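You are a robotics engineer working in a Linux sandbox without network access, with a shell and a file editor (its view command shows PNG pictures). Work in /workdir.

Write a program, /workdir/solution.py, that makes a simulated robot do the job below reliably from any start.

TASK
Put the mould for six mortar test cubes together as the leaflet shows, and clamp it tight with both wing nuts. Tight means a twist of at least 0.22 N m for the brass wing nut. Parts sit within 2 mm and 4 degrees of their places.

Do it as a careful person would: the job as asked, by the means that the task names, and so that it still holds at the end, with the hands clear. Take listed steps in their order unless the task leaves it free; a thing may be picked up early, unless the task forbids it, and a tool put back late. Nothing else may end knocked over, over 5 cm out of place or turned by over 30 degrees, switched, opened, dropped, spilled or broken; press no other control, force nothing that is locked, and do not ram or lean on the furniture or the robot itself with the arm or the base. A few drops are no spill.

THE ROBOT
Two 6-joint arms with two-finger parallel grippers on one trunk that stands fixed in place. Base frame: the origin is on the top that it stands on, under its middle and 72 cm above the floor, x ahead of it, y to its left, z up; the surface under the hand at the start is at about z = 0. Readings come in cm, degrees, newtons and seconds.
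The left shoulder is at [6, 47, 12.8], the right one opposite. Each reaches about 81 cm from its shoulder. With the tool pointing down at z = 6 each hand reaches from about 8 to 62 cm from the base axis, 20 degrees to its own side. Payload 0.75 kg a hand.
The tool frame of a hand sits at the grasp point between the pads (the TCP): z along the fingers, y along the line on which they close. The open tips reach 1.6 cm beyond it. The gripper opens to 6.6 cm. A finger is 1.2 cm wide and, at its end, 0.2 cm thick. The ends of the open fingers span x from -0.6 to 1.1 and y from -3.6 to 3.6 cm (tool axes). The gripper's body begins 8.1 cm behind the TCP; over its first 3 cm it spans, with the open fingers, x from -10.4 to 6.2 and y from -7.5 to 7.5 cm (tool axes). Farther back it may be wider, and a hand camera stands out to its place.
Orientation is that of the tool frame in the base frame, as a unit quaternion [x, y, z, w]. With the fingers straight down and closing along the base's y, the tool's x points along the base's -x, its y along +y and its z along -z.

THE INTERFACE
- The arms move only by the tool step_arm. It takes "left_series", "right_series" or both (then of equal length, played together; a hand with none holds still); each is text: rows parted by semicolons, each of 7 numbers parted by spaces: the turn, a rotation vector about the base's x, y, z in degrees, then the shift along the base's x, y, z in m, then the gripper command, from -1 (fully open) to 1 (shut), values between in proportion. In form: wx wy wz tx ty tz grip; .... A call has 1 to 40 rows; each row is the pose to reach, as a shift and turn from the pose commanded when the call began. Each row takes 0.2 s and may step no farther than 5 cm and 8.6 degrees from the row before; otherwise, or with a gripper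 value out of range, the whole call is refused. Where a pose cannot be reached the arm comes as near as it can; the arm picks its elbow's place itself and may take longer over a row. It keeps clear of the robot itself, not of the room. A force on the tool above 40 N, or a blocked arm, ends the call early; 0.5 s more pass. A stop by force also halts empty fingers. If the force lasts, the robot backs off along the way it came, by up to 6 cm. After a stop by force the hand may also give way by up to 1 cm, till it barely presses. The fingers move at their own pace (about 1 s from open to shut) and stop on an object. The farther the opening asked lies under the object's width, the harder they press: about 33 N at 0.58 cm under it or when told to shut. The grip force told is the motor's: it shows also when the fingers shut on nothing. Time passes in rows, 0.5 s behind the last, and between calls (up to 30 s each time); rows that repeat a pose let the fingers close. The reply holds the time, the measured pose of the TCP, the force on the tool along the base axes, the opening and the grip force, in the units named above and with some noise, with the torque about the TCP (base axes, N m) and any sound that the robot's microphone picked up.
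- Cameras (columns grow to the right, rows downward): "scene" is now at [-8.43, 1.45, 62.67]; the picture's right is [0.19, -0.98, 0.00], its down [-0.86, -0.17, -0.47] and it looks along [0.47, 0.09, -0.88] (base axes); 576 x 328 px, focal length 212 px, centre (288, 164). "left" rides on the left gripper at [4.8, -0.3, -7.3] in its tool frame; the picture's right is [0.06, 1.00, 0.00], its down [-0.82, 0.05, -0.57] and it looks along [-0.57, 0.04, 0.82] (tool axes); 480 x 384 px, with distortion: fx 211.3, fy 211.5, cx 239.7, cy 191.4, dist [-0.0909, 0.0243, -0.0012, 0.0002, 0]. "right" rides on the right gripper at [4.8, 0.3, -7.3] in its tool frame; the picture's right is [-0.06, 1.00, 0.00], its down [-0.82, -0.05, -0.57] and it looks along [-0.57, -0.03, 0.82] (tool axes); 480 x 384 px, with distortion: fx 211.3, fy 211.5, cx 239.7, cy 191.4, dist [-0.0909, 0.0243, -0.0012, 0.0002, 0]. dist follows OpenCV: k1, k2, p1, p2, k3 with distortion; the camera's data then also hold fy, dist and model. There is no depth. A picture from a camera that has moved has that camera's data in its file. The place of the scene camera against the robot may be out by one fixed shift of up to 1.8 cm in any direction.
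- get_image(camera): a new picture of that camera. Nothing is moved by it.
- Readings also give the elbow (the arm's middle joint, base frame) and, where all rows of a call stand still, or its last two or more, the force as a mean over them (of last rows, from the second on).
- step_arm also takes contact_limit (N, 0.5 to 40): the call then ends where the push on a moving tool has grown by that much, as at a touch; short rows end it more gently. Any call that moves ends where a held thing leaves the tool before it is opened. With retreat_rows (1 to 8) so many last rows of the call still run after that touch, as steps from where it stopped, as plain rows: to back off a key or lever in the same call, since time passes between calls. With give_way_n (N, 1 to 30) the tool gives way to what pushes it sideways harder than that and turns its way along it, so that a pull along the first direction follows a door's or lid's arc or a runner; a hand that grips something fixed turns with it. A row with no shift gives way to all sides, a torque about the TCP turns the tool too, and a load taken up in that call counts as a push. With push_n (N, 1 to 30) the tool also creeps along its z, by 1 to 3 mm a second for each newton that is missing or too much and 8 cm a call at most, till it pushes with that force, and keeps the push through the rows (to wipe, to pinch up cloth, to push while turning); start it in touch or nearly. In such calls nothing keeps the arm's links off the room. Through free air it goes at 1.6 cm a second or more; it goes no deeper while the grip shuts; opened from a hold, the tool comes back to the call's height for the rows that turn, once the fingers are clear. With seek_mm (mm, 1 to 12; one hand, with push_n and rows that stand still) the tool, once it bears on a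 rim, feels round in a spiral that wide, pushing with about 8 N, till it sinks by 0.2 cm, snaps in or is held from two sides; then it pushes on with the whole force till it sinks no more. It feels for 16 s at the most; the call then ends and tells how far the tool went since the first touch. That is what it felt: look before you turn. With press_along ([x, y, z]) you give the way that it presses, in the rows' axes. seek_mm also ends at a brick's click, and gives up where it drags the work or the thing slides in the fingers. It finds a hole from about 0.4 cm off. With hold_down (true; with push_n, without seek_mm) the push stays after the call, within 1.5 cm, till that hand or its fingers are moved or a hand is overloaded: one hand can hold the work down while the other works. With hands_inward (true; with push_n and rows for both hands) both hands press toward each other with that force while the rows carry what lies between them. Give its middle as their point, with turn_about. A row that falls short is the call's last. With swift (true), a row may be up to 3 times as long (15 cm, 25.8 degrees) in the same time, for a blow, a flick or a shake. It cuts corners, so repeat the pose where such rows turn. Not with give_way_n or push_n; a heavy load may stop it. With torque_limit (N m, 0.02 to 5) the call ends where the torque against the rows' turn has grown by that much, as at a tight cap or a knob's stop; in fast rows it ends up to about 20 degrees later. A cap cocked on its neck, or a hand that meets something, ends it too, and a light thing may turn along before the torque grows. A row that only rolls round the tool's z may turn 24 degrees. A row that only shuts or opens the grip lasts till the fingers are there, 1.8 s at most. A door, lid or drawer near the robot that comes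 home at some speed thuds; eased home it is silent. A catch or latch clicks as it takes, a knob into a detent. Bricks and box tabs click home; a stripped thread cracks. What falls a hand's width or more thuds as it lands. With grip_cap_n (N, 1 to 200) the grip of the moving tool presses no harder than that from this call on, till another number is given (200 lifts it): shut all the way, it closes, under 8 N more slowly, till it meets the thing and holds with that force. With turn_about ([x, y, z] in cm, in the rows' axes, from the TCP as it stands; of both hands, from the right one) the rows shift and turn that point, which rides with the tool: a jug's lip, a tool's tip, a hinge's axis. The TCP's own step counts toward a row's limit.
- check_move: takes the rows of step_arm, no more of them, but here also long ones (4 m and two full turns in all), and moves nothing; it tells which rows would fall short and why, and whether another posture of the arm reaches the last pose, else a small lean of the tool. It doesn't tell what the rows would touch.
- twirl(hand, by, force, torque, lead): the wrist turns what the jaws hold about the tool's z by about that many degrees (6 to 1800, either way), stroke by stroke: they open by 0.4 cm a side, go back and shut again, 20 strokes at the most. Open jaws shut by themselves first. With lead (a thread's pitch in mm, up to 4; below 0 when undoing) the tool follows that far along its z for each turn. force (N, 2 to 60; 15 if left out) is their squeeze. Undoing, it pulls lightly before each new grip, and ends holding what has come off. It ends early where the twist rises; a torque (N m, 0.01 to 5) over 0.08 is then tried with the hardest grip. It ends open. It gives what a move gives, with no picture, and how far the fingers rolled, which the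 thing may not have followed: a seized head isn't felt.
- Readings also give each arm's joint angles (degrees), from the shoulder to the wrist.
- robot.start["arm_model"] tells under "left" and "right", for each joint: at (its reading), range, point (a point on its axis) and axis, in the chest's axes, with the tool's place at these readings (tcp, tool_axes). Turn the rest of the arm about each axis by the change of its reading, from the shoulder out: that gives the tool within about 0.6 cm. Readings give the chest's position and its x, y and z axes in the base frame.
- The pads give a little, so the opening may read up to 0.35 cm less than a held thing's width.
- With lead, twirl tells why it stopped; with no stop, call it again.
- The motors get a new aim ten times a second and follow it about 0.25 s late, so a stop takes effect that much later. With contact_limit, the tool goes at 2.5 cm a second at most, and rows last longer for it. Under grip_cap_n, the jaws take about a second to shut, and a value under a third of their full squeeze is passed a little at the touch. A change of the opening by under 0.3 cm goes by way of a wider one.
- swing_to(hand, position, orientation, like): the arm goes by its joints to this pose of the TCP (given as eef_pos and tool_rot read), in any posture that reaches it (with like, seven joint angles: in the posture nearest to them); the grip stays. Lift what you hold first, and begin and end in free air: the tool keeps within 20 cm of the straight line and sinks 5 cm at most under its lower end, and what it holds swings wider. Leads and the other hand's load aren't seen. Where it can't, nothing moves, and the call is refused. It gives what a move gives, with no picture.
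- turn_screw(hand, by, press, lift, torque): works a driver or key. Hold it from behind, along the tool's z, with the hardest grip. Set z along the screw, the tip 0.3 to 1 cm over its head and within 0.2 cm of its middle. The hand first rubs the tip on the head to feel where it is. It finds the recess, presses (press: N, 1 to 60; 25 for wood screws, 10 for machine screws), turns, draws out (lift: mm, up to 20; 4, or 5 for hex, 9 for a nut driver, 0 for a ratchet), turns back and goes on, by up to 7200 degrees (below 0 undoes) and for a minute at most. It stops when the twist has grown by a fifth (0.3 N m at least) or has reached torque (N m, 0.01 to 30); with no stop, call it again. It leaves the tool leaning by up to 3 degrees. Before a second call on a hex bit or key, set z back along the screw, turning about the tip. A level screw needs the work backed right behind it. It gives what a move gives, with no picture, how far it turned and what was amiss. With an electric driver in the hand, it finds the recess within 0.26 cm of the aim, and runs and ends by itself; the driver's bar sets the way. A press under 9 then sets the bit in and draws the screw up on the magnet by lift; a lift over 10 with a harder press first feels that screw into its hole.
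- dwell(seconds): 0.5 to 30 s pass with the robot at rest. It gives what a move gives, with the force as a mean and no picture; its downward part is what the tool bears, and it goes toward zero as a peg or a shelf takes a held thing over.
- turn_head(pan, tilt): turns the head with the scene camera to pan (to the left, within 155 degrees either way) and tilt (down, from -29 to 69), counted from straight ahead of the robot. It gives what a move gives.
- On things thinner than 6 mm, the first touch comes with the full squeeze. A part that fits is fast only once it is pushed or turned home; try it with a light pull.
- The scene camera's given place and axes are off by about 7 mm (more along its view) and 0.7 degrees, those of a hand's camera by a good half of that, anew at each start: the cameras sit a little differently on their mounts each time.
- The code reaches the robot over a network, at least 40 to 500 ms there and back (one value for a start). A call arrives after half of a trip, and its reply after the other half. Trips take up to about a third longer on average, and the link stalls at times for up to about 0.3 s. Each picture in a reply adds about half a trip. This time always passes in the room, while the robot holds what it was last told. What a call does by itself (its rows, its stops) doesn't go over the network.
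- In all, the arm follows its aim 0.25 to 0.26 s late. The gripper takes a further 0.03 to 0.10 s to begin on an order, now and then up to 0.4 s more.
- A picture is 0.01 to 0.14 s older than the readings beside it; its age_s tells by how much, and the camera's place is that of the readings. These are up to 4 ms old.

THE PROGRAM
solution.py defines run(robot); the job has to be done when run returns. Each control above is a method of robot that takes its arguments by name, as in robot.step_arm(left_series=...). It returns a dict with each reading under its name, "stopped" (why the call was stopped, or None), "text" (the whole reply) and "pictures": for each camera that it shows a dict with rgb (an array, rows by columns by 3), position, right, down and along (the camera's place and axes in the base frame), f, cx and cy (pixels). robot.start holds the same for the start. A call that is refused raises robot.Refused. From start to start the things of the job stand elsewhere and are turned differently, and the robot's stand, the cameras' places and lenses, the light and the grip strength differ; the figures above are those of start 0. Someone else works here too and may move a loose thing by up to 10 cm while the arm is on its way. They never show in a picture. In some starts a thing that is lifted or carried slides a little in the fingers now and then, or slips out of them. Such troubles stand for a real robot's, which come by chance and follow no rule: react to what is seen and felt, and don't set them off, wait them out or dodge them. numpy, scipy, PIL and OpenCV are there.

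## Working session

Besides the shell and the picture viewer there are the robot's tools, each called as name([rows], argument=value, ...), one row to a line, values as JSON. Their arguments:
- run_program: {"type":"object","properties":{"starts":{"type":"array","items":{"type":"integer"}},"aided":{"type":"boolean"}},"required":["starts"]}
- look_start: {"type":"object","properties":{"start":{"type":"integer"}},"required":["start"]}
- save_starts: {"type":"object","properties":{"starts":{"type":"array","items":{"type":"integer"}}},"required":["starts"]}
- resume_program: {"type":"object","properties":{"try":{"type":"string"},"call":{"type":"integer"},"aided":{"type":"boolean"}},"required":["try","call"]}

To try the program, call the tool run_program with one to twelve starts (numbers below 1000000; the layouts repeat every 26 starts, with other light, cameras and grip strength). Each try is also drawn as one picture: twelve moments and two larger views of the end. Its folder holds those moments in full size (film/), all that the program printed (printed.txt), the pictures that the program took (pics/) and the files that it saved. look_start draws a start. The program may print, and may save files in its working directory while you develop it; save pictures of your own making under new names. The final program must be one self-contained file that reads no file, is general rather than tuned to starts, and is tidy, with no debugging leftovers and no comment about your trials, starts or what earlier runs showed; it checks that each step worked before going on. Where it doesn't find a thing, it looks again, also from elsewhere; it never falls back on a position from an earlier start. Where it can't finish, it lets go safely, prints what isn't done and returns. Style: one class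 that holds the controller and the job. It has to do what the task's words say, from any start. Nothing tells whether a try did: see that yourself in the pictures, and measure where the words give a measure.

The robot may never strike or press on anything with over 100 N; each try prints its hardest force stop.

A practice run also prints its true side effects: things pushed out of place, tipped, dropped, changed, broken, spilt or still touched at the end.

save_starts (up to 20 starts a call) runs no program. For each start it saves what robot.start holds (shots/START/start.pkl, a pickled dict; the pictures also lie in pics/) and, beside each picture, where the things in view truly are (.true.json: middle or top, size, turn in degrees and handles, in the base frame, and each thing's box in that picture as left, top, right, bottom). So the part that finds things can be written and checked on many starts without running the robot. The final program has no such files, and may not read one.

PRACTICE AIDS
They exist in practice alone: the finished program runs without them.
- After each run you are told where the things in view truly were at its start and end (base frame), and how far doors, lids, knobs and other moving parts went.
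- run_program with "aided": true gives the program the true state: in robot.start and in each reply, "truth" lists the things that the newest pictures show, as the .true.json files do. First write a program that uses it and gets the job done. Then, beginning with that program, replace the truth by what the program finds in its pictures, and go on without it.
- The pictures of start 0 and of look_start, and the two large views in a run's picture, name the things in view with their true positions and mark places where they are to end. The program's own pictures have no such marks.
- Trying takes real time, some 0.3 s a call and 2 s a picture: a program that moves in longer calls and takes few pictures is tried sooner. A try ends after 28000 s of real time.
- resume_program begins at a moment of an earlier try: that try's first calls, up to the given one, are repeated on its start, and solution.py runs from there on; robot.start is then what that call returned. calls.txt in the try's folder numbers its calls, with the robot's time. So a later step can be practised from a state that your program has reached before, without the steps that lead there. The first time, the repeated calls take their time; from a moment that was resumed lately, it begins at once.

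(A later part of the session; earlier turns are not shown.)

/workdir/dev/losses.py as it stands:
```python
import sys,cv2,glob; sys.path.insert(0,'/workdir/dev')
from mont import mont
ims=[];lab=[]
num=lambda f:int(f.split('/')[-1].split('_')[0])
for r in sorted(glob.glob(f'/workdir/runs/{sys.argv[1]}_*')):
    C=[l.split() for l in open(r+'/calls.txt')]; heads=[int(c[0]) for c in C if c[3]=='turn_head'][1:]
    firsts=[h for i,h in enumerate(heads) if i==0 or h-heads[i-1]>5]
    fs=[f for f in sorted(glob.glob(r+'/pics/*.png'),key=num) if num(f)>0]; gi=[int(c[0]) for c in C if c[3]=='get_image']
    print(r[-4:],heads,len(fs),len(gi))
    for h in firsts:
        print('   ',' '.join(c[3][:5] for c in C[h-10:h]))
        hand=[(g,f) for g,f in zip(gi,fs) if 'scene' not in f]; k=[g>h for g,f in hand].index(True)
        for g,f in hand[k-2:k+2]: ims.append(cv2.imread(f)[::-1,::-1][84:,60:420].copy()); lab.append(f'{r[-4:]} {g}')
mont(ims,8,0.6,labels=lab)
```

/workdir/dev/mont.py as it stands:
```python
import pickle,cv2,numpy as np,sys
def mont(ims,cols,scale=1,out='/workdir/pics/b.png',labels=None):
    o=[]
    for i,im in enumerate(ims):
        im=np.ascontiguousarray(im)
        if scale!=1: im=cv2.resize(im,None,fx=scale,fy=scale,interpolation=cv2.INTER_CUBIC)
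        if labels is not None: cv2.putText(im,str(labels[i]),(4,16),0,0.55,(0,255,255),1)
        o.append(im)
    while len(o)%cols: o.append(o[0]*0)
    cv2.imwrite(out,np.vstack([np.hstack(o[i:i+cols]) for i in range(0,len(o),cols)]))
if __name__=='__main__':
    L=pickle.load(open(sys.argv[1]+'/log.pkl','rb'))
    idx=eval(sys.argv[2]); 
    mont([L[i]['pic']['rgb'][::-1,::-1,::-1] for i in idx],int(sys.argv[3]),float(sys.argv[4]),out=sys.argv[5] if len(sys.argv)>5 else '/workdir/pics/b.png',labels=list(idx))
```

run_program(starts=[31000,31001,31002,31003,31004,31005,31006,31007,31008,31009,31010,31011])

```text
start 31000: the program ran to its end; ended at 1330 s after 810 calls; force stops 0; side effects: none; picture: runs/041_start31000/film.png
truly, at the start (base frame, cm): mould base middle [26.8, 4.1, 4.1], turned -96.0 degrees; outer mould wall middle [22.8, 34.9, 2.5], turned -92.0 degrees; outer mould wall middle [27.1, 34.9, 2.5], turned -95.0 degrees; middle mould wall middle [34.3, 31.9, 2.5], turned -104.0 degrees; mould partition middle [19.2, -13.7, 2.9], turned -90.0 degrees; mould partition middle [19.2, -17.9, 2.9], turned -90.0 degrees; mould partition middle [19.2, -22.1, 2.9], turned -90.0 degrees; mould partition middle [19.2, -26.3, 2.9], turned -90.0 degrees; mould partition middle [27.8, -13.7, 2.9], turned -90.0 degrees; mould partition middle [27.8, -17.9, 2.9], turned -90.0 degrees; mould partition middle [27.8, -22.1, 2.9], turned -90.0 degrees; mould partition middle [27.8, -26.3, 2.9], turned -90.0 degrees; mould yoke middle [29.0, -32.2, 0.9], turned -89.0 degrees; mould yoke middle [24.0, -38.4, 0.9], turned -99.0 degrees; brass wing nut middle [13.6, 16.5, 1.2], turned -67.0 degrees; brass wing nut middle [7.2, 27.2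, 1.2], turned -87.0 degrees
truly, at the end (base frame, cm): mould base middle [26.8, 4.1, 4.1], turned -96.0 degrees; outer mould wall middle [33.0, 3.4, 3.5], turned 84.0 degrees; outer mould wall middle [20.7, 4.8, 3.5], turned -96.0 degrees; middle mould wall middle [26.8, 4.1, 3.5], turned -96.0 degrees; mould partition middle [30.8, 12.1, 3.5], turned -96.0 degrees; mould partition middle [30.2, 6.6, 3.5], turned -96.0 degrees; mould partition middle [29.6, 1.0, 3.5], turned -96.0 degrees; mould partition middle [29.0, -4.6, 3.5], turned -96.0 degrees; mould partition middle [24.7, 12.8, 3.5], turned -96.0 degrees; mould partition middle [24.0, 7.2, 3.5], turned -96.0 degrees; mould partition middle [23.5, 1.6, 3.5], turned -96.0 degrees; mould partition middle [22.8, -3.9, 3.5], turned -96.0 degrees; mould yoke middle [28.0, 14.8, 6.1], turned 84.0 degrees; mould yoke middle [25.7, -6.7, 6.1], turned -96.0 degrees; brass wing nut middle [27.9, 14.8, 8.1], turned 135.0 degrees; brass wing nut middle [25.7, -6.7, 8.1], turned 130.0 degrees
The mould is put together and both wing nuts are tight.

start 31001: the program ran to its end; ended at 1647 s after 936 calls; force stops 0; side effects: none; picture: runs/041_start31001/film.png
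truly, at the start (base frame, cm): mould base middle [19.5, -0.4, 4.1], turned -97.0 degrees; outer mould wall middle [22.2, 33.1, 2.5], turned -90.0 degrees; outer mould wall middle [41.6, 23.2, 2.5], turned -114.0 degrees; middle mould wall middle [26.3, 32.3, 2.5], turned -95.0 degrees; mould partition middle [19.2, -18.7, 2.9], turned -90.0 degrees; mould partition middle [19.2, -22.9, 2.9], turned -90.0 degrees; mould partition middle [19.2, -27.1, 2.9], turned -90.0 degrees; mould partition middle [19.2, -31.3, 2.9], turned -90.0 degrees; mould partition middle [27.8, -18.7, 2.9], turned -90.0 degrees; mould partition middle [27.8, -22.9, 2.9], turned -90.0 degrees; mould partition middle [27.8, -27.1, 2.9], turned -90.0 degrees; mould partition middle [27.8, -31.3, 2.9], turned -90.0 degrees; mould yoke middle [29.3, -36.2, 0.9], turned -91.0 degrees; mould yoke middle [21.9, -47.6, 0.9], turned -75.0 degrees; brass wing nut middle [12.2, 17.9, 1.2], turned -73.0 degrees; brass wing nut middle [12.0, 27.5, 1.2], turned -121.0 degrees
truly, at the end (base frame, cm): mould base middle [19.5, -0.4, 4.1], turned -97.0 degrees; outer mould wall middle [13.4, 0.3, 3.5], turned -97.0 degrees; outer mould wall middle [25.7, -1.2, 3.5], turned 83.0 degrees; middle mould wall middle [19.6, -0.4, 3.5], turned -97.0 degrees; mould partition middle [23.7, 7.6, 3.5], turned -97.0 degrees; mould partition middle [23.0, 2.0, 3.5], turned -97.0 degrees; mould partition middle [22.3, -3.6, 3.5], turned -97.0 degrees; mould partition middle [21.7, -9.1, 3.5], turned -97.0 degrees; mould partition middle [17.5, 8.3, 3.5], turned -97.0 degrees; mould partition middle [16.2, -2.8, 3.5], turned -97.0 degrees; mould partition middle [16.8, 2.8, 3.5], turned -97.0 degrees; mould partition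 middle [15.6, -8.4, 3.5], turned -97.0 degrees; mould yoke middle [20.8, 10.3, 6.1], turned 84.0 degrees; mould yoke middle [18.3, -11.2, 6.1], turned -97.0 degrees; brass wing nut middle [18.3, -11.1, 8.1], turned 134.0 degrees; brass wing nut middle [20.8, 10.3, 8.1], turned 130.0 degrees
The mould is put together and both wing nuts are tight.

start 31002: the program ran to its end; ended at 1379 s after 845 calls; force stops 0; side effects: none; picture: runs/041_start31002/film.png
truly, at the start (base frame, cm): mould base middle [30.9, -0.8, 4.1], turned -100.0 degrees; outer mould wall middle [27.4, 33.9, 2.5], turned -82.0 degrees; outer mould wall middle [33.8, 27.5, 2.5], turned -86.0 degrees; middle mould wall middle [46.0, 28.0, 2.5], turned -80.0 degrees; mould partition middle [24.2, -18.7, 2.9], turned -90.0 degrees; mould partition middle [24.2, -22.9, 2.9], turned -90.0 degrees; mould partition middle [24.2, -27.1, 2.9], turned -90.0 degrees; mould partition middle [24.2, -31.3, 2.9], turned -90.0 degrees; mould partition middle [32.8, -18.7, 2.9], turned -90.0 degrees; mould partition middle [32.8, -22.9, 2.9], turned -90.0 degrees; mould partition middle [32.8, -27.1, 2.9], turned -90.0 degrees; mould partition middle [32.8, -31.3, 2.9], turned -90.0 degrees; mould yoke middle [28.5, -37.4, 0.9], turned -100.0 degrees; mould yoke middle [29.6, -48.1, 0.9], turned -99.0 degrees; brass wing nut middle [16.0, 22.0, 1.2], turned -116.0 degrees; brass wing nut middle [16.1, 15.5, 1.2], turned -85.0 degrees
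truly, at the end (base frame, cm): mould base middle [30.9, -0.8, 4.1], turned -100.0 degrees; outer mould wall middle [37.0, -2.0, 3.5], turned 80.0 degrees; outer mould wall middle [24.8, 0.3, 3.5], turned -100.0 degrees; middle mould wall middle [30.9, -0.9, 3.5], turned -100.0 degrees; mould partition middle [35.4, 6.9, 3.5], turned -101.0 degrees; mould partition middle [34.4, 1.3, 3.5], turned -101.0 degrees; mould partition middle [33.5, -4.2, 3.5], turned -100.0 degrees; mould partition middle [32.5, -9.7, 3.5], turned -101.0 degrees; mould partition middle [29.4, 7.9, 3.5], turned -101.0 degrees; mould partition middle [28.3, 2.4, 3.5], turned -101.0 degrees; mould partition middle [27.4, -3.1, 3.5], turned -101.0 degrees; mould partition middle [26.4, -8.6, 3.5], turned -101.0 degrees; mould yoke middle [32.8, 9.9, 6.1], turned 80.0 degrees; mould yoke middle [28.9, -11.4, 6.1], turned -100.0 degrees; brass wing nut middle [28.9, -11.4, 8.1], turned -46.0 degrees; brass wing nut middle [32.8, 9.8, 8.1], turned 128.0 degrees
The mould is put together and both wing nuts are tight.

start 31003: the program ran to its end; ended at 1384 s after 794 calls; force stops 0; side effects: none; picture: runs/041_start31003/film.png
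truly, at the start (base frame, cm): mould base middle [29.1, 11.7, 4.1], turned -88.0 degrees; outer mould wall middle [27.5, 39.5, 2.5], turned -96.0 degrees; outer mould wall middle [32.7, 39.4, 2.5], turned -92.0 degrees; middle mould wall middle [50.6, 34.8, 2.5], turned -96.0 degrees; mould partition middle [24.2, -8.7, 2.9], turned -90.0 degrees; mould partition middle [24.2, -12.9, 2.9], turned -90.0 degrees; mould partition middle [24.2, -17.1, 2.9], turned -90.0 degrees; mould partition middle [24.2, -21.3, 2.9], turned -90.0 degrees; mould partition middle [32.8, -8.7, 2.9], turned -90.0 degrees; mould partition middle [32.8, -12.9, 2.9], turned -90.0 degrees; mould partition middle [32.8, -17.1, 2.9], turned -90.0 degrees; mould partition middle [32.8, -21.3, 2.9], turned -90.0 degrees; mould yoke middle [23.4, -28.0, 0.9], turned -85.0 degrees; mould yoke middle [27.2, -37.0, 0.9], turned -94.0 degrees; brass wing nut middle [17.8, 28.1, 1.2], turned -91.0 degrees; brass wing nut middle [20.4, 33.9, 1.2], turned -108.0 degrees
truly, at the end (base frame, cm): mould base middle [29.0, 11.7, 4.1], turned -88.0 degrees; outer mould wall middle [35.3, 12.0, 3.5], turned 92.0 degrees; outer mould wall middle [22.9, 11.6, 3.5], turned -88.0 degrees; middle mould wall middle [29.0, 11.8, 3.5], turned -88.0 degrees; mould partition middle [31.8, 20.3, 3.5], turned -88.0 degrees; mould partition middle [32.0, 14.7, 3.5], turned -88.0 degrees; mould partition middle [32.2, 9.1, 3.5], turned -88.0 degrees; mould partition middle [32.4, 3.5, 3.5], turned -88.0 degrees; mould partition middle [25.7, 20.1, 3.5], turned -88.0 degrees; mould partition middle [25.9, 14.5, 3.5], turned -88.0 degrees; mould partition middle [26.0, 8.9, 3.5], turned -88.0 degrees; mould partition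 middle [26.3, 3.3, 3.5], turned -88.0 degrees; mould yoke middle [28.7, 22.5, 6.1], turned 92.0 degrees; mould yoke middle [29.4, 0.9, 6.1], turned -88.0 degrees; brass wing nut middle [28.7, 22.5, 8.1], turned 142.0 degrees; brass wing nut middle [29.4, 0.9, 8.1], turned 139.0 degrees
The mould is put together and both wing nuts are tight.

start 31004: the program ran to its end; ended at 1395 s after 783 calls; force stops 0; side effects: none; picture: runs/041_start31004/film.png
truly, at the start (base frame, cm): mould base middle [25.2, -0.4, 4.1], turned -86.0 degrees; outer mould wall middle [12.9, 22.5, 2.5], turned -87.0 degrees; outer mould wall middle [26.8, 29.7, 2.5], turned -93.0 degrees; middle mould wall middle [35.8, 24.9, 2.5], turned -82.0 degrees; mould partition middle [19.2, -18.7, 2.9], turned -90.0 degrees; mould partition middle [19.2, -22.9, 2.9], turned -90.0 degrees; mould partition middle [19.2, -27.1, 2.9], turned -90.0 degrees; mould partition middle [19.2, -31.3, 2.9], turned -90.0 degrees; mould partition middle [27.8, -18.7, 2.9], turned -90.0 degrees; mould partition middle [27.8, -22.9, 2.9], turned -90.0 degrees; mould partition middle [27.8, -27.1, 2.9], turned -90.0 degrees; mould partition middle [27.8, -31.3, 2.9], turned -90.0 degrees; mould yoke middle [33.6, -37.3, 0.9], turned -85.0 degrees; mould yoke middle [31.7, -47.1, 0.9], turned -67.0 degrees; brass wing nut middle [9.1, 8.6, 1.2], turned -94.0 degrees; brass wing nut middle [20.9, 21.3, 1.2], turned -60.0 degrees
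truly, at the end (base frame, cm): mould base middle [25.2, -0.5, 4.1], turned -86.0 degrees; outer mould wall middle [31.3, -0.1, 3.5], turned 94.0 degrees; outer mould wall middle [19.0, -0.9, 3.5], turned -86.0 degrees; middle mould wall middle [25.2, -0.5, 3.5], turned -86.0 degrees; mould partition middle [27.7, 8.1, 3.5], turned -87.0 degrees; mould partition middle [28.1, 2.5, 3.5], turned -87.0 degrees; mould partition middle [28.4, -3.1, 3.5], turned -87.0 degrees; mould partition middle [28.8, -8.7, 3.5], turned -87.0 degrees; mould partition middle [21.6, 7.7, 3.5], turned -87.0 degrees; mould partition middle [21.9, 2.1, 3.5], turned -86.0 degrees; mould partition middle [22.3, -3.5, 3.5], turned -86.0 degrees; mould partition middle [22.7, -9.1, 3.5], turned -86.0 degrees; mould yoke middle [24.5, 10.3, 6.1], turned 94.0 degrees; mould yoke middle [25.8, -11.3, 6.1], turned -86.0 degrees; brass wing nut middle [25.9, -11.2, 8.1], turned 142.0 degrees; brass wing nut middle [24.5, 10.3, 8.1], turned -46.0 degrees
The mould is put together and both wing nuts are tight.

start 31005: the program ran to its end; ended at 1599 s after 840 calls; force stops 0; side effects: none; picture: runs/041_start31005/film.png
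truly, at the start (base frame, cm): mould base middle [22.6, 0.2, 4.1], turned -104.0 degrees; outer mould wall middle [22.3, 29.5, 2.5], turned -92.0 degrees; outer mould wall middle [39.1, 21.2, 2.5], turned -103.0 degrees; middle mould wall middle [29.7, 30.3, 2.5], turned -105.0 degrees; mould partition middle [19.2, -18.7, 2.9], turned -90.0 degrees; mould partition middle [19.2, -22.9, 2.9], turned -90.0 degrees; mould partition middle [19.2, -27.1, 2.9], turned -90.0 degrees; mould partition middle [19.2, -31.3, 2.9], turned -90.0 degrees; mould partition middle [27.8, -18.7, 2.9], turned -90.0 degrees; mould partition middle [27.8, -22.9, 2.9], turned -90.0 degrees; mould partition middle [27.8, -27.1, 2.9], turned -90.0 degrees; mould partition middle [27.8, -31.3, 2.9], turned -90.0 degrees; mould yoke middle [30.8, -37.6, 0.9], turned -97.0 degrees; mould yoke middle [26.4, -43.4, 0.9], turned -96.0 degrees; brass wing nut middle [11.2, 19.1, 1.2], turned -93.0 degrees; brass wing nut middle [5.9, 20.6, 1.2], turned -113.0 degrees
truly, at the end (base frame, cm): mould base middle [22.6, 0.2, 4.1], turned -104.0 degrees; outer mould wall middle [16.6, 1.7, 3.5], turned -104.0 degrees; outer mould wall middle [28.6, -1.4, 3.5], turned 76.0 degrees; middle mould wall middle [22.6, 0.1, 3.5], turned -104.0 degrees; mould partition middle [27.6, 7.5, 3.5], turned -104.0 degrees; mould partition middle [26.3, 2.1, 3.5], turned -104.0 degrees; mould partition middle [24.9, -3.3, 3.5], turned -104.0 degrees; mould partition middle [23.6, -8.7, 3.5], turned -104.0 degrees; mould partition middle [21.7, 9.0, 3.5], turned -104.0 degrees; mould partition middle [20.3, 3.6, 3.5], turned -104.0 degrees; mould partition middle [18.9, -1.8, 3.5], turned -104.0 degrees;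 mould partition middle [17.5, -7.3, 3.5], turned -104.0 degrees; mould yoke middle [25.2, 10.6, 6.1], turned 76.0 degrees; mould yoke middle [19.9, -10.3, 6.1], turned -104.0 degrees; brass wing nut middle [25.2, 10.7, 8.1], turned 123.0 degrees; brass wing nut middle [19.9, -10.3, 8.1], turned -61.0 degrees
The mould is put together and both wing nuts are tight.

start 31006: the program ran to its end; ended at 1326 s after 812 calls; force stops 0; side effects: none; picture: runs/041_start31006/film.png
truly, at the start (base frame, cm): mould base middle [29.5, 1.0, 4.1], turned -91.0 degrees; outer mould wall middle [26.5, 30.5, 2.5], turned -93.0 degrees; outer mould wall middle [34.0, 30.1, 2.5], turned -89.0 degrees; middle mould wall middle [44.7, 29.6, 2.5], turned -69.0 degrees; mould partition middle [24.2, -18.7, 2.9], turned -90.0 degrees; mould partition middle [24.2, -22.9, 2.9], turned -90.0 degrees; mould partition middle [24.2, -27.1, 2.9], turned -90.0 degrees; mould partition middle [24.2, -31.3, 2.9], turned -90.0 degrees; mould partition middle [32.8, -18.7, 2.9], turned -90.0 degrees; mould partition middle [32.8, -22.9, 2.9], turned -90.0 degrees; mould partition middle [32.8, -27.1, 2.9], turned -90.0 degrees; mould partition middle [32.8, -31.3, 2.9], turned -90.0 degrees; mould yoke middle [36.1, -35.9, 0.9], turned -87.0 degrees; mould yoke middle [25.4, -47.1, 0.9], turned -63.0 degrees; brass wing nut middle [18.0, 19.5, 1.2], turned -86.0 degrees; brass wing nut middle [15.7, 27.3, 1.2], turned -104.0 degrees
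truly, at the end (base frame, cm): mould base middle [29.5, 1.0, 4.1], turned -91.0 degrees; outer mould wall middle [35.7, 0.8, 3.5], turned 89.0 degrees; outer mould wall middle [23.3, 1.2, 3.5], turned -91.0 degrees; middle mould wall middle [29.5, 1.0, 3.5], turned -91.0 degrees; mould partition middle [32.8, 9.2, 3.5], turned -92.0 degrees; mould partition middle [32.8, 3.7, 3.5], turned -92.0 degrees; mould partition middle [32.6, -1.9, 3.5], turned -92.0 degrees; mould partition middle [32.4, -7.5, 3.5], turned -92.0 degrees; mould partition middle [26.6, 9.5, 3.5], turned -92.0 degrees; mould partition middle [26.5, 3.9, 3.5], turned -92.0 degrees; mould partition middle [26.4, -1.8, 3.5], turned -92.0 degrees; mould partition middle [26.3, -7.3, 3.5], turned -92.0 degrees; mould yoke middle [29.8, 11.8, 6.1], turned 89.0 degrees; mould yoke middle [29.2, -9.7, 6.1], turned -91.0 degrees; brass wing nut middle [29.8, 11.8, 8.1], turned 134.0 degrees; brass wing nut middle [29.2, -9.8, 8.1], turned -47.0 degrees
The mould is put together and both wing nuts are tight.

start 31007: the program ran to its end; ended at 1510 s after 774 calls; force stops 1, the hardest at 40 N; side effects: none; picture: runs/041_start31007/film.png
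truly, at the start (base frame, cm): mould base middle [26.0, 13.5, 4.1], turned -94.0 degrees; outer mould wall middle [25.3, 47.3, 2.5], turned -90.0 degrees; outer mould wall middle [40.6, 40.9, 2.5], turned -78.0 degrees; middle mould wall middle [32.0, 46.3, 2.5], turned -94.0 degrees; mould partition middle [19.2, -3.7, 2.9], turned -90.0 degrees; mould partition middle [19.2, -7.9, 2.9], turned -90.0 degrees; mould partition middle [19.2, -12.1, 2.9], turned -90.0 degrees; mould partition middle [19.2, -16.3, 2.9], turned -90.0 degrees; mould partition middle [27.8, -3.7, 2.9], turned -90.0 degrees; mould partition middle [27.8, -7.9, 2.9], turned -90.0 degrees; mould partition middle [27.8, -12.1, 2.9], turned -90.0 degrees; mould partition middle [27.8, -16.3, 2.9], turned -90.0 degrees; mould yoke middle [38.3, -23.6, 0.9], turned -93.0 degrees; mould yoke middle [17.5, -30.6, 0.9], turned -52.0 degrees; brass wing nut middle [13.2, 24.2, 1.2], turned -69.0 degrees; brass wing nut middle [3.7, 31.1, 1.2], turned -65.0 degrees
truly, at the end (base frame, cm): mould base middle [26.0, 13.5, 4.1], turned -94.0 degrees; outer mould wall middle [19.8, 14.0, 3.5], turned -94.0 degrees; outer mould wall middle [32.2, 13.2, 3.5], turned 86.0 degrees; middle mould wall middle [26.0, 13.5, 3.5], turned -94.0 degrees; mould partition middle [29.6, 21.8, 3.5], turned -94.0 degrees; mould partition middle [29.3, 16.2, 3.5], turned -94.0 degrees; mould partition middle [28.8, 10.6, 3.5], turned -93.0 degrees; mould partition middle [28.5, 5.0, 3.5], turned -94.0 degrees; mould partition middle [23.4, 22.2, 3.5], turned -94.0 degrees; mould partition middle [23.0, 16.6, 3.5], turned -94.0 degrees; mould partition middle [22.6, 11.0, 3.5], turned -94.0 degrees; mould partition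 middle [22.4, 5.4, 3.5], turned -94.0 degrees; mould yoke middle [26.7, 24.4, 6.1], turned 86.0 degrees; mould yoke middle [25.3, 2.7, 6.1], turned -94.0 degrees; brass wing nut middle [26.7, 24.3, 8.1], turned 134.0 degrees; brass wing nut middle [25.3, 2.8, 8.1], turned -48.0 degrees
The mould is put together and both wing nuts are tight.

start 31008: the program ran to its end; ended at 1452 s after 813 calls; force stops 0; side effects: none; picture: runs/041_start31008/film.png
truly, at the start (base frame, cm): mould base middle [22.5, 6.0, 4.1], turned -87.0 degrees; outer mould wall middle [23.5, 38.5, 2.5], turned -98.0 degrees; outer mould wall middle [39.9, 24.9, 2.5], turned -92.0 degrees; middle mould wall middle [33.9, 34.0, 2.5], turned -104.0 degrees; mould partition middle [19.2, -13.7, 2.9], turned -90.0 degrees; mould partition middle [19.2, -17.9, 2.9], turned -90.0 degrees; mould partition middle [19.2, -22.1, 2.9], turned -90.0 degrees; mould partition middle [19.2, -26.3, 2.9], turned -90.0 degrees; mould partition middle [27.8, -13.7, 2.9], turned -90.0 degrees; mould partition middle [27.8, -17.9, 2.9], turned -90.0 degrees; mould partition middle [27.8, -22.1, 2.9], turned -90.0 degrees; mould partition middle [27.8, -26.3, 2.9], turned -90.0 degrees; mould yoke middle [21.9, -32.1, 0.9], turned -98.0 degrees; mould yoke middle [36.0, -39.1, 0.9], turned -90.0 degrees; brass wing nut middle [9.5, 25.4, 1.2], turned -113.0 degrees; brass wing nut middle [16.2, 25.9, 1.2], turned -121.0 degrees
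truly, at the end (base frame, cm): mould base middle [22.5, 6.0, 4.1], turned -87.0 degrees; outer mould wall middle [28.7, 6.3, 3.5], turned 93.0 degrees; outer mould wall middle [16.3, 5.8, 3.5], turned -87.0 degrees; middle mould wall middle [22.5, 6.0, 3.5], turned -88.0 degrees; mould partition middle [25.3, 14.6, 3.5], turned -87.0 degrees; mould partition middle [25.6, 8.9, 3.5], turned -87.0 degrees; mould partition middle [25.8, 3.4, 3.5], turned -87.0 degrees; mould partition middle [26.0, -2.2, 3.5], turned -87.0 degrees; mould partition middle [19.1, 14.3, 3.5], turned -87.0 degrees; mould partition middle [19.3, 8.7, 3.5], turned -87.0 degrees; mould partition middle [19.5, 3.1, 3.5], turned -87.0 degrees; mould partition middle [19.8, -2.5, 3.5], turned -87.0 degrees; mould yoke middle [22.0, 16.8, 6.1], turned 92.0 degrees; mould yoke middle [23.0, -4.9, 6.1], turned -88.0 degrees; brass wing nut middle [22.0, 16.8, 8.1], turned 141.0 degrees; brass wing nut middle [23.0, -4.8, 8.1], turned 143.0 degrees
The mould is put together and both wing nuts are tight.

start 31009: the program ran to its end; ended at 1296 s after 790 calls; force stops 0; side effects: none; picture: runs/041_start31009/film.png
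truly, at the start (base frame, cm): mould base middle [25.3, 10.2, 4.1], turned -99.0 degrees; outer mould wall middle [28.9, 38.4, 2.5], turned -87.0 degrees; outer mould wall middle [45.6, 29.6, 2.5], turned -76.0 degrees; middle mould wall middle [37.8, 42.9, 2.5], turned -88.0 degrees; mould partition middle [24.2, -8.7, 2.9], turned -90.0 degrees; mould partition middle [24.2, -12.9, 2.9], turned -90.0 degrees; mould partition middle [24.2, -17.1, 2.9], turned -90.0 degrees; mould partition middle [24.2, -21.3, 2.9], turned -90.0 degrees; mould partition middle [32.8, -8.7, 2.9], turned -90.0 degrees; mould partition middle [32.8, -12.9, 2.9], turned -90.0 degrees; mould partition middle [32.8, -17.1, 2.9], turned -90.0 degrees; mould partition middle [32.8, -21.3, 2.9], turned -90.0 degrees; mould yoke middle [27.8, -27.7, 0.9], turned -92.0 degrees; mould yoke middle [33.4, -37.9, 0.9], turned -74.0 degrees; brass wing nut middle [14.5, 31.1, 1.2], turned -70.0 degrees; brass wing nut middle [8.6, 24.2, 1.2], turned -100.0 degrees
truly, at the end (base frame, cm): mould base middle [25.3, 10.2, 4.1], turned -99.0 degrees; outer mould wall middle [19.2, 11.2, 3.5], turned -100.0 degrees; outer mould wall middle [31.4, 9.2, 3.5], turned 80.0 degrees; middle mould wall middle [25.3, 10.2, 3.5], turned -100.0 degrees; mould partition middle [29.8, 18.0, 3.5], turned -99.0 degrees; mould partition middle [28.8, 12.5, 3.5], turned -99.0 degrees; mould partition middle [27.9, 6.9, 3.5], turned -99.0 degrees; mould partition middle [26.9, 1.4, 3.5], turned -100.0 degrees; mould partition middle [23.6, 19.0, 3.5], turned -100.0 degrees; mould partition middle [22.6, 13.5, 3.5], turned -99.0 degrees; mould partition middle [21.7, 8.0, 3.5], turned -99.0 degrees; mould partition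 middle [20.9, 2.5, 3.5], turned -100.0 degrees; mould yoke middle [27.1, 20.9, 6.1], turned 80.0 degrees; mould yoke middle [23.5, -0.4, 6.1], turned -99.0 degrees; brass wing nut middle [27.1, 20.8, 8.1], turned 130.0 degrees; brass wing nut middle [23.5, -0.5, 8.1], turned 128.0 degrees
The mould is put together and both wing nuts are tight.

start 31010: the program ran to its end; ended at 2191 s after 1023 calls; force stops 0; side effects: none; picture: runs/041_start31010/film.png
truly, at the start (base frame, cm): mould base middle [24.3, 0.2, 4.1], turned -95.0 degrees; outer mould wall middle [25.2, 28.1, 2.5], turned -90.0 degrees; outer mould wall middle [30.5, 31.7, 2.5], turned -77.0 degrees; middle mould wall middle [44.0, 31.3, 2.5], turned -57.0 degrees; mould partition middle [24.2, -18.7, 2.9], turned -90.0 degrees; mould partition middle [24.2, -22.9, 2.9], turned -90.0 degrees; mould partition middle [24.2, -27.1, 2.9], turned -90.0 degrees; mould partition middle [24.2, -31.3, 2.9], turned -90.0 degrees; mould partition middle [32.8, -18.7, 2.9], turned -90.0 degrees; mould partition middle [32.8, -22.9, 2.9], turned -90.0 degrees; mould partition middle [32.8, -27.1, 2.9], turned -90.0 degrees; mould partition middle [32.8, -31.3, 2.9], turned -90.0 degrees; mould yoke middle [33.3, -37.9, 0.9], turned -95.0 degrees; mould yoke middle [33.2, -46.2, 0.9], turned -93.0 degrees; brass wing nut middle [17.3, 19.8, 1.2], turned -105.0 degrees; brass wing nut middle [13.9, 29.6, 1.2], turned -118.0 degrees
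truly, at the end (base frame, cm): mould base middle [24.3, 0.2, 4.1], turned -95.0 degrees; outer mould wall middle [30.5, -0.4, 3.5], turned 85.0 degrees; outer mould wall middle [18.2, 0.7, 3.5], turned -95.0 degrees; middle mould wall middle [24.3, 0.2, 3.5], turned -95.0 degrees; mould partition middle [28.2, 8.2, 3.5], turned -95.0 degrees; mould partition middle [27.2, -2.9, 3.5], turned 85.0 degrees; mould partition middle [26.7, -8.5, 3.5], turned -96.0 degrees; mould partition middle [27.6, 2.7, 3.5], turned -95.0 degrees; mould partition middle [22.1, 8.8, 3.5], turned -95.0 degrees; mould partition middle [21.5, 3.2, 3.5], turned -95.0 degrees; mould partition middle [21.0, -2.3, 3.5], turned -95.0 degrees; mould partition middle [20.5, -7.9, 3.5], turned -95.0 degrees; mould yoke middle [25.3, 11.0, 6.1], turned 84.0 degrees; mould yoke middle [23.3, -10.6, 6.1], turned -95.0 degrees; brass wing nut middle [25.3, 11.0, 8.1], turned 130.0 degrees; brass wing nut middle [23.3, -10.5, 8.1], turned -48.0 degrees
The mould is put together and both wing nuts are tight.

start 31011: the program ran to its end; ended at 1487 s after 827 calls; force stops 0; side effects: none; picture: runs/041_start31011/film.png
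truly, at the start (base frame, cm): mould base middle [21.1, 3.6, 4.1], turned -82.0 degrees; outer mould wall middle [23.0, 36.8, 2.5], turned -93.0 degrees; outer mould wall middle [40.5, 26.7, 2.5], turned -99.0 degrees; middle mould wall middle [28.6, 36.7, 2.5], turned -98.0 degrees; mould partition middle [19.2, -13.7, 2.9], turned -90.0 degrees; mould partition middle [19.2, -17.9, 2.9], turned -90.0 degrees; mould partition middle [19.2, -22.1, 2.9], turned -90.0 degrees; mould partition middle [19.2, -26.3, 2.9], turned -90.0 degrees; mould partition middle [27.8, -13.7, 2.9], turned -90.0 degrees; mould partition middle [27.8, -17.9, 2.9], turned -90.0 degrees; mould partition middle [27.8, -22.1, 2.9], turned -90.0 degrees; mould partition middle [27.8, -26.3, 2.9], turned -90.0 degrees; mould yoke middle [30.6, -32.1, 0.9], turned -82.0 degrees; mould yoke middle [35.5, -41.7, 0.9], turned -56.0 degrees; brass wing nut middle [11.3, 26.6, 1.2], turned -88.0 degrees; brass wing nut middle [7.0, 19.9, 1.2], turned -69.0 degrees
truly, at the end (base frame, cm): mould base middle [21.1, 3.6, 4.1], turned -82.0 degrees; outer mould wall middle [27.2, 4.5, 3.5], turned 98.0 degrees; outer mould wall middle [15.0, 2.8, 3.5], turned -82.0 degrees; middle mould wall middle [21.2, 3.7, 3.5], turned -82.0 degrees; mould partition middle [23.1, 12.4, 3.5], turned -82.0 degrees; mould partition middle [23.8, 6.8, 3.5], turned -82.0 degrees; mould partition middle [24.6, 1.3, 3.5], turned -82.0 degrees; mould partition middle [25.4, -4.3, 3.5], turned -82.0 degrees; mould partition middle [17.0, 11.6, 3.5], turned -83.0 degrees; mould partition middle [17.8, 6.0, 3.5], turned -82.0 degrees; mould partition middle [18.5, 0.5, 3.5], turned -83.0 degrees; mould partition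 middle [19.2, -5.1, 3.5], turned -82.0 degrees; mould yoke middle [22.5, -7.1, 6.1], turned -82.0 degrees; mould yoke middle [19.7, 14.4, 6.1], turned 98.0 degrees; brass wing nut middle [19.7, 14.3, 8.1], turned 139.0 degrees; brass wing nut middle [22.6, -7.1, 8.1], turned -31.0 degrees
The mould is put together and both wing nuts are tight.
```

```bash
cd /workdir; cmp solution.py dev/final_c.py && echo same; python3 dev/losses.py 041 2>&1 | cut -c1-300; cat dev/endcheck.py | head -40; ls runs/041_start31007
```

```text
same
1000 [] 271 271
1001 [486, 488, 499, 501, 512, 514, 526, 528] 322 322
    check check get_i step_ step_ get_i step_ step_ step_ turn_
    step_ get_i step_ get_i step_ get_i get_i step_ step_ turn_
    step_ get_i step_ get_i step_ get_i get_i step_ step_ turn_
    step_ get_i step_ get_i step_ get_i get_i step_ step_ turn_
1002 [] 280 280
1003 [403, 406] 273 273
    step_ get_i get_i step_ step_ get_i step_ step_ step_ turn_
1004 [] 260 260
1005 [658, 661] 283 283
    step_ step_ step_ get_i step_ step_ get_i step_ step_ turn_
1006 [] 268 268
1007 [] 260 260
1008 [] 271 271
1009 [] 266 266
1010 [322, 326, 409, 413, 619, 621] 349 349
    get_i step_ step_ step_ get_i step_ get_i step_ step_ turn_
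    step_ step_ get_i step_ swing step_ step_ step_ step_ turn_
    check check get_i step_ step_ get_i step_ step_ step_ turn_
1011 [391, 394] 278 278
    step_ step_ get_i get_i step_ step_ get_i step_ step_ turn_
import numpy as np,sys
from scipy.optimize import minimize_scalar
def check(name,text):
    v=np.array(text.replace(',',' ').split(),float).reshape(-1,3); b=v[0]; P=v[1:]
    S=[[(-6.2,0),(6.2,0)]]*2+[[(0,0)]]+[[(x,y) for x in(3.1,-3.1) for y in(-8.4,-2.8,2.8,8.4)]]*8+[[(0,10.8),(0,-10.8)]]*4
    def err(yaw):
        a=np.radians(yaw+90); R=np.array([[np.cos(a),np.sin(a)],[-np.sin(a),np.cos(a)]])
        return np.array([np.linalg.norm(np.array(s)-R@(p[:2]-b[:2]),axis=1).min() for p,s in zip(P,S)])
    y=minimize_scalar(lambda y:(err(y)**2).sum(),bounds=(b[2]-.5,b[2]+.5),method='bounded').x
    print(name,'max offset mm %.1f'%(10*err(y).max()),'max turn %.1f'%abs((P[:13,2]-y+90)%180-90).max())
if __name__=='__main__':
    for l in sys.stdin:
        if l.strip(): check(*l.split(':'))
calls.txt
film
film.png
pics
printed.txt
solution.py
```

```bash
cd /workdir; python3 dev/endcheck.py <<'E'
31000: 26.8 4.1 -96, 33.0 3.4 84, 20.7 4.8 -96, 26.8 4.1 -96, 30.8 12.1 -96, 30.2 6.6 -96, 29.6 1.0 -96, 29.0 -4.6 -96, 24.7 12.8 -96, 24.0 7.2 -96, 23.5 1.6 -96, 22.8 -3.9 -96, 28.0 14.8 84, 25.7 -6.7 -96, 27.9 14.8 135, 25.7 -6.7 130
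31001: 19.5 -0.4 -97, 13.4 0.3 -97, 25.7 -1.2 83, 19.6 -0.4 -97, 23.7 7.6 -97, 23.0 2.0 -97, 22.3 -3.6 -97, 21.7 -9.1 -97, 17.5 8.3 -97, 16.2 -2.8 -97, 16.8 2.8 -97, 15.6 -8.4 -97, 20.8 10.3 84, 18.3 -11.2 -97, 18.3 -11.1 134, 20.8 10.3 130
31002: 30.9 -0.8 -100, 37.0 -2.0 80, 24.8 0.3 -100, 30.9 -0.9 -100, 35.4 6.9 -101, 34.4 1.3 -101, 33.5 -4.2 -100, 32.5 -9.7 -101, 29.4 7.9 -101, 28.3 2.4 -101, 27.4 -3.1 -101, 26.4 -8.6 -101, 32.8 9.9 80, 28.9 -11.4 -100, 28.9 -11.4 -46, 32.8 9.8 128
31003: 29.0 11.7 -88, 35.3 12.0 92, 22.9 11.6 -88, 29.0 11.8 -88, 31.8 20.3 -88, 32.0 14.7 -88, 32.2 9.1 -88, 32.4 3.5 -88, 25.7 20.1 -88, 25.9 14.5 -88, 26.0 8.9 -88, 26.3 3.3 -88, 28.7 22.5 92, 29.4 0.9 -88, 28.7 22.5 142, 29.4 0.9 139
31004: 25.2 -0.5 -86, 31.3 -0.1 94, 19.0 -0.9 -86, 25.2 -0.5 -86, 27.7 8.1 -87, 28.1 2.5 -87, 28.4 -3.1 -87, 28.8 -8.7 -87, 21.6 7.7 -87, 21.9 2.1 -86, 22.3 -3.5 -86, 22.7 -9.1 -86, 24.5 10.3 94, 25.8 -11.3 -86, 25.9 -11.2 142, 24.5 10.3 -46
31005: 22.6 0.2 -104, 16.6 1.7 -104, 28.6 -1.4 76, 22.6 0.1 -104, 27.6 7.5 -104, 26.3 2.1 -104, 24.9 -3.3 -104, 23.6 -8.7 -104, 21.7 9.0 -104, 20.3 3.6 -104, 18.9 -1.8 -104, 17.5 -7.3 -104, 25.2 10.6 76, 19.9 -10.3 -104, 25.2 10.7 123, 19.9 -10.3 -61
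31006: 29.5 1.0 -91, 35.7 0.8 89, 23.3 1.2 -91, 29.5 1.0 -91, 32.8 9.2 -92, 32.8 3.7 -92, 32.6 -1.9 -92, 32.4 -7.5 -92, 26.6 9.5 -92, 26.5 3.9 -92, 26.4 -1.8 -92, 26.3 -7.3 -92, 29.8 11.8 89, 29.2 -9.7 -91, 29.8 11.8 134, 29.2 -9.8 -47
31007: 26.0 13.5 -94, 19.8 14.0 -94, 32.2 13.2 86, 26.0 13.5 -94, 29.6 21.8 -94, 29.3 16.2 -94, 28.8 10.6 -93, 28.5 5.0 -94, 23.4 22.2 -94, 23.0 16.6 -94, 22.6 11.0 -94, 22.4 5.4 -94, 26.7 24.4 86, 25.3 2.7 -94, 26.7 24.3 134, 25.3 2.8 -48
31008: 22.5 6.0 -87, 28.7 6.3 93, 16.3 5.8 -87, 22.5 6.0 -88, 25.3 14.6 -87, 25.6 8.9 -87, 25.8 3.4 -87, 26.0 -2.2 -87, 19.1 14.3 -87, 19.3 8.7 -87, 19.5 3.1 -87, 19.8 -2.5 -87, 22.0 16.8 92, 23.0 -4.9 -88, 22.0 16.8 141, 23.0 -4.8 143
31009: 25.3 10.2 -99, 19.2 11.2 -100, 31.4 9.2 80, 25.3 10.2 -100, 29.8 18.0 -99, 28.8 12.5 -99, 27.9 6.9 -99, 26.9 1.4 -100, 23.6 19.0 -100, 22.6 13.5 -99, 21.7 8.0 -99, 20.9 2.5 -100, 27.1 20.9 80, 23.5 -0.4 -99, 27.1 20.8 130, 23.5 -0.5 128
31010: 24.3 0.2 -95, 30.5 -0.4 85, 18.2 0.7 -95, 24.3 0.2 -95, 28.2 8.2 -95, 27.2 -2.9 85, 26.7 -8.5 -96, 27.6 2.7 -95, 22.1 8.8 -95, 21.5 3.2 -95, 21.0 -2.3 -95, 20.5 -7.9 -95, 25.3 11.0 84, 23.3 -10.6 -95, 25.3 11.0 130, 23.3 -10.5 -48
31011: 21.1 3.6 -82, 27.2 4.5 98, 15.0 2.8 -82, 21.2 3.7 -82, 23.1 12.4 -82, 23.8 6.8 -82, 24.6 1.3 -82, 25.4 -4.3 -82, 17.0 11.6 -83, 17.8 6.0 -82, 18.5 0.5 -83, 19.2 -5.1 -82, 22.5 -7.1 -82, 19.7 14.4 98, 19.7 14.3 139, 22.6 -7.1 -31
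E
cat dev/losses.py; head -5 runs/041_start31007/calls.txt | cut -c1-300; for s in runs/041_start310*; do echo $s $(grep -ciE "left the tool" $s/calls.txt) ; done; grep -iE "force|stop" runs/041_start31007/calls.txt | cut -c1-200 | head
```

```text
31000 max offset mm 0.9 max turn 0.1
31001 max offset mm 1.6 max turn 0.7
31002 max offset mm 1.3 max turn 0.7
31003 max offset mm 1.5 max turn 0.1
31004 max offset mm 0.9 max turn 0.7
31005 max offset mm 1.2 max turn 0.2
31006 max offset mm 1.3 max turn 0.5
31007 max offset mm 1.6 max turn 0.7
31008 max offset mm 1.3 max turn 0.5
31009 max offset mm 1.1 max turn 0.5
31010 max offset mm 1.3 max turn 0.7
31011 max offset mm 1.5 max turn 0.6
import sys,cv2,glob; sys.path.insert(0,'/workdir/dev')
from mont import mont
ims=[];lab=[]
num=lambda f:int(f.split('/')[-1].split('_')[0])
for r in sorted(glob.glob(f'/workdir/runs/{sys.argv[1]}_*')):
    C=[l.split() for l in open(r+'/calls.txt')]; heads=[int(c[0]) for c in C if c[3]=='turn_head'][1:]
    firsts=[h for i,h in enumerate(heads) if i==0 or h-heads[i-1]>5]
    fs=[f for f in sorted(glob.glob(r+'/pics/*.png'),key=num) if num(f)>0]; gi=[int(c[0]) for c in C if c[3]=='get_image']
    print(r[-4:],heads,len(fs),len(gi))
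    for h in firsts:
        print('   ',' '.join(c[3][:5] for c in C[h-10:h]))
        hand=[(g,f) for g,f in zip(gi,fs) if 'scene' not in f]; k=[g>h for g,f in hand].index(True)
        for g,f in hand[k-2:k+2]: ims.append(cv2.imread(f)[::-1,::-1][84:,60:420].copy()); lab.append(f'{r[-4:]} {g}')
mont(ims,8,0.6,labels=lab)
1 0.9 s swing_to
2 1.9 s swing_to
3 4.6 s step_arm
4 8.7 s step_arm
5 10.0 s turn_head
runs/041_start31000 0
runs/041_start31001 0
runs/041_start31002 0
runs/041_start31003 0
runs/041_start31004 0
runs/041_start31005 0
runs/041_start31006 0
runs/041_start31007 0
runs/041_start31008 0
runs/041_start31009 0
runs/041_start31010 0
runs/041_start31011 0
```

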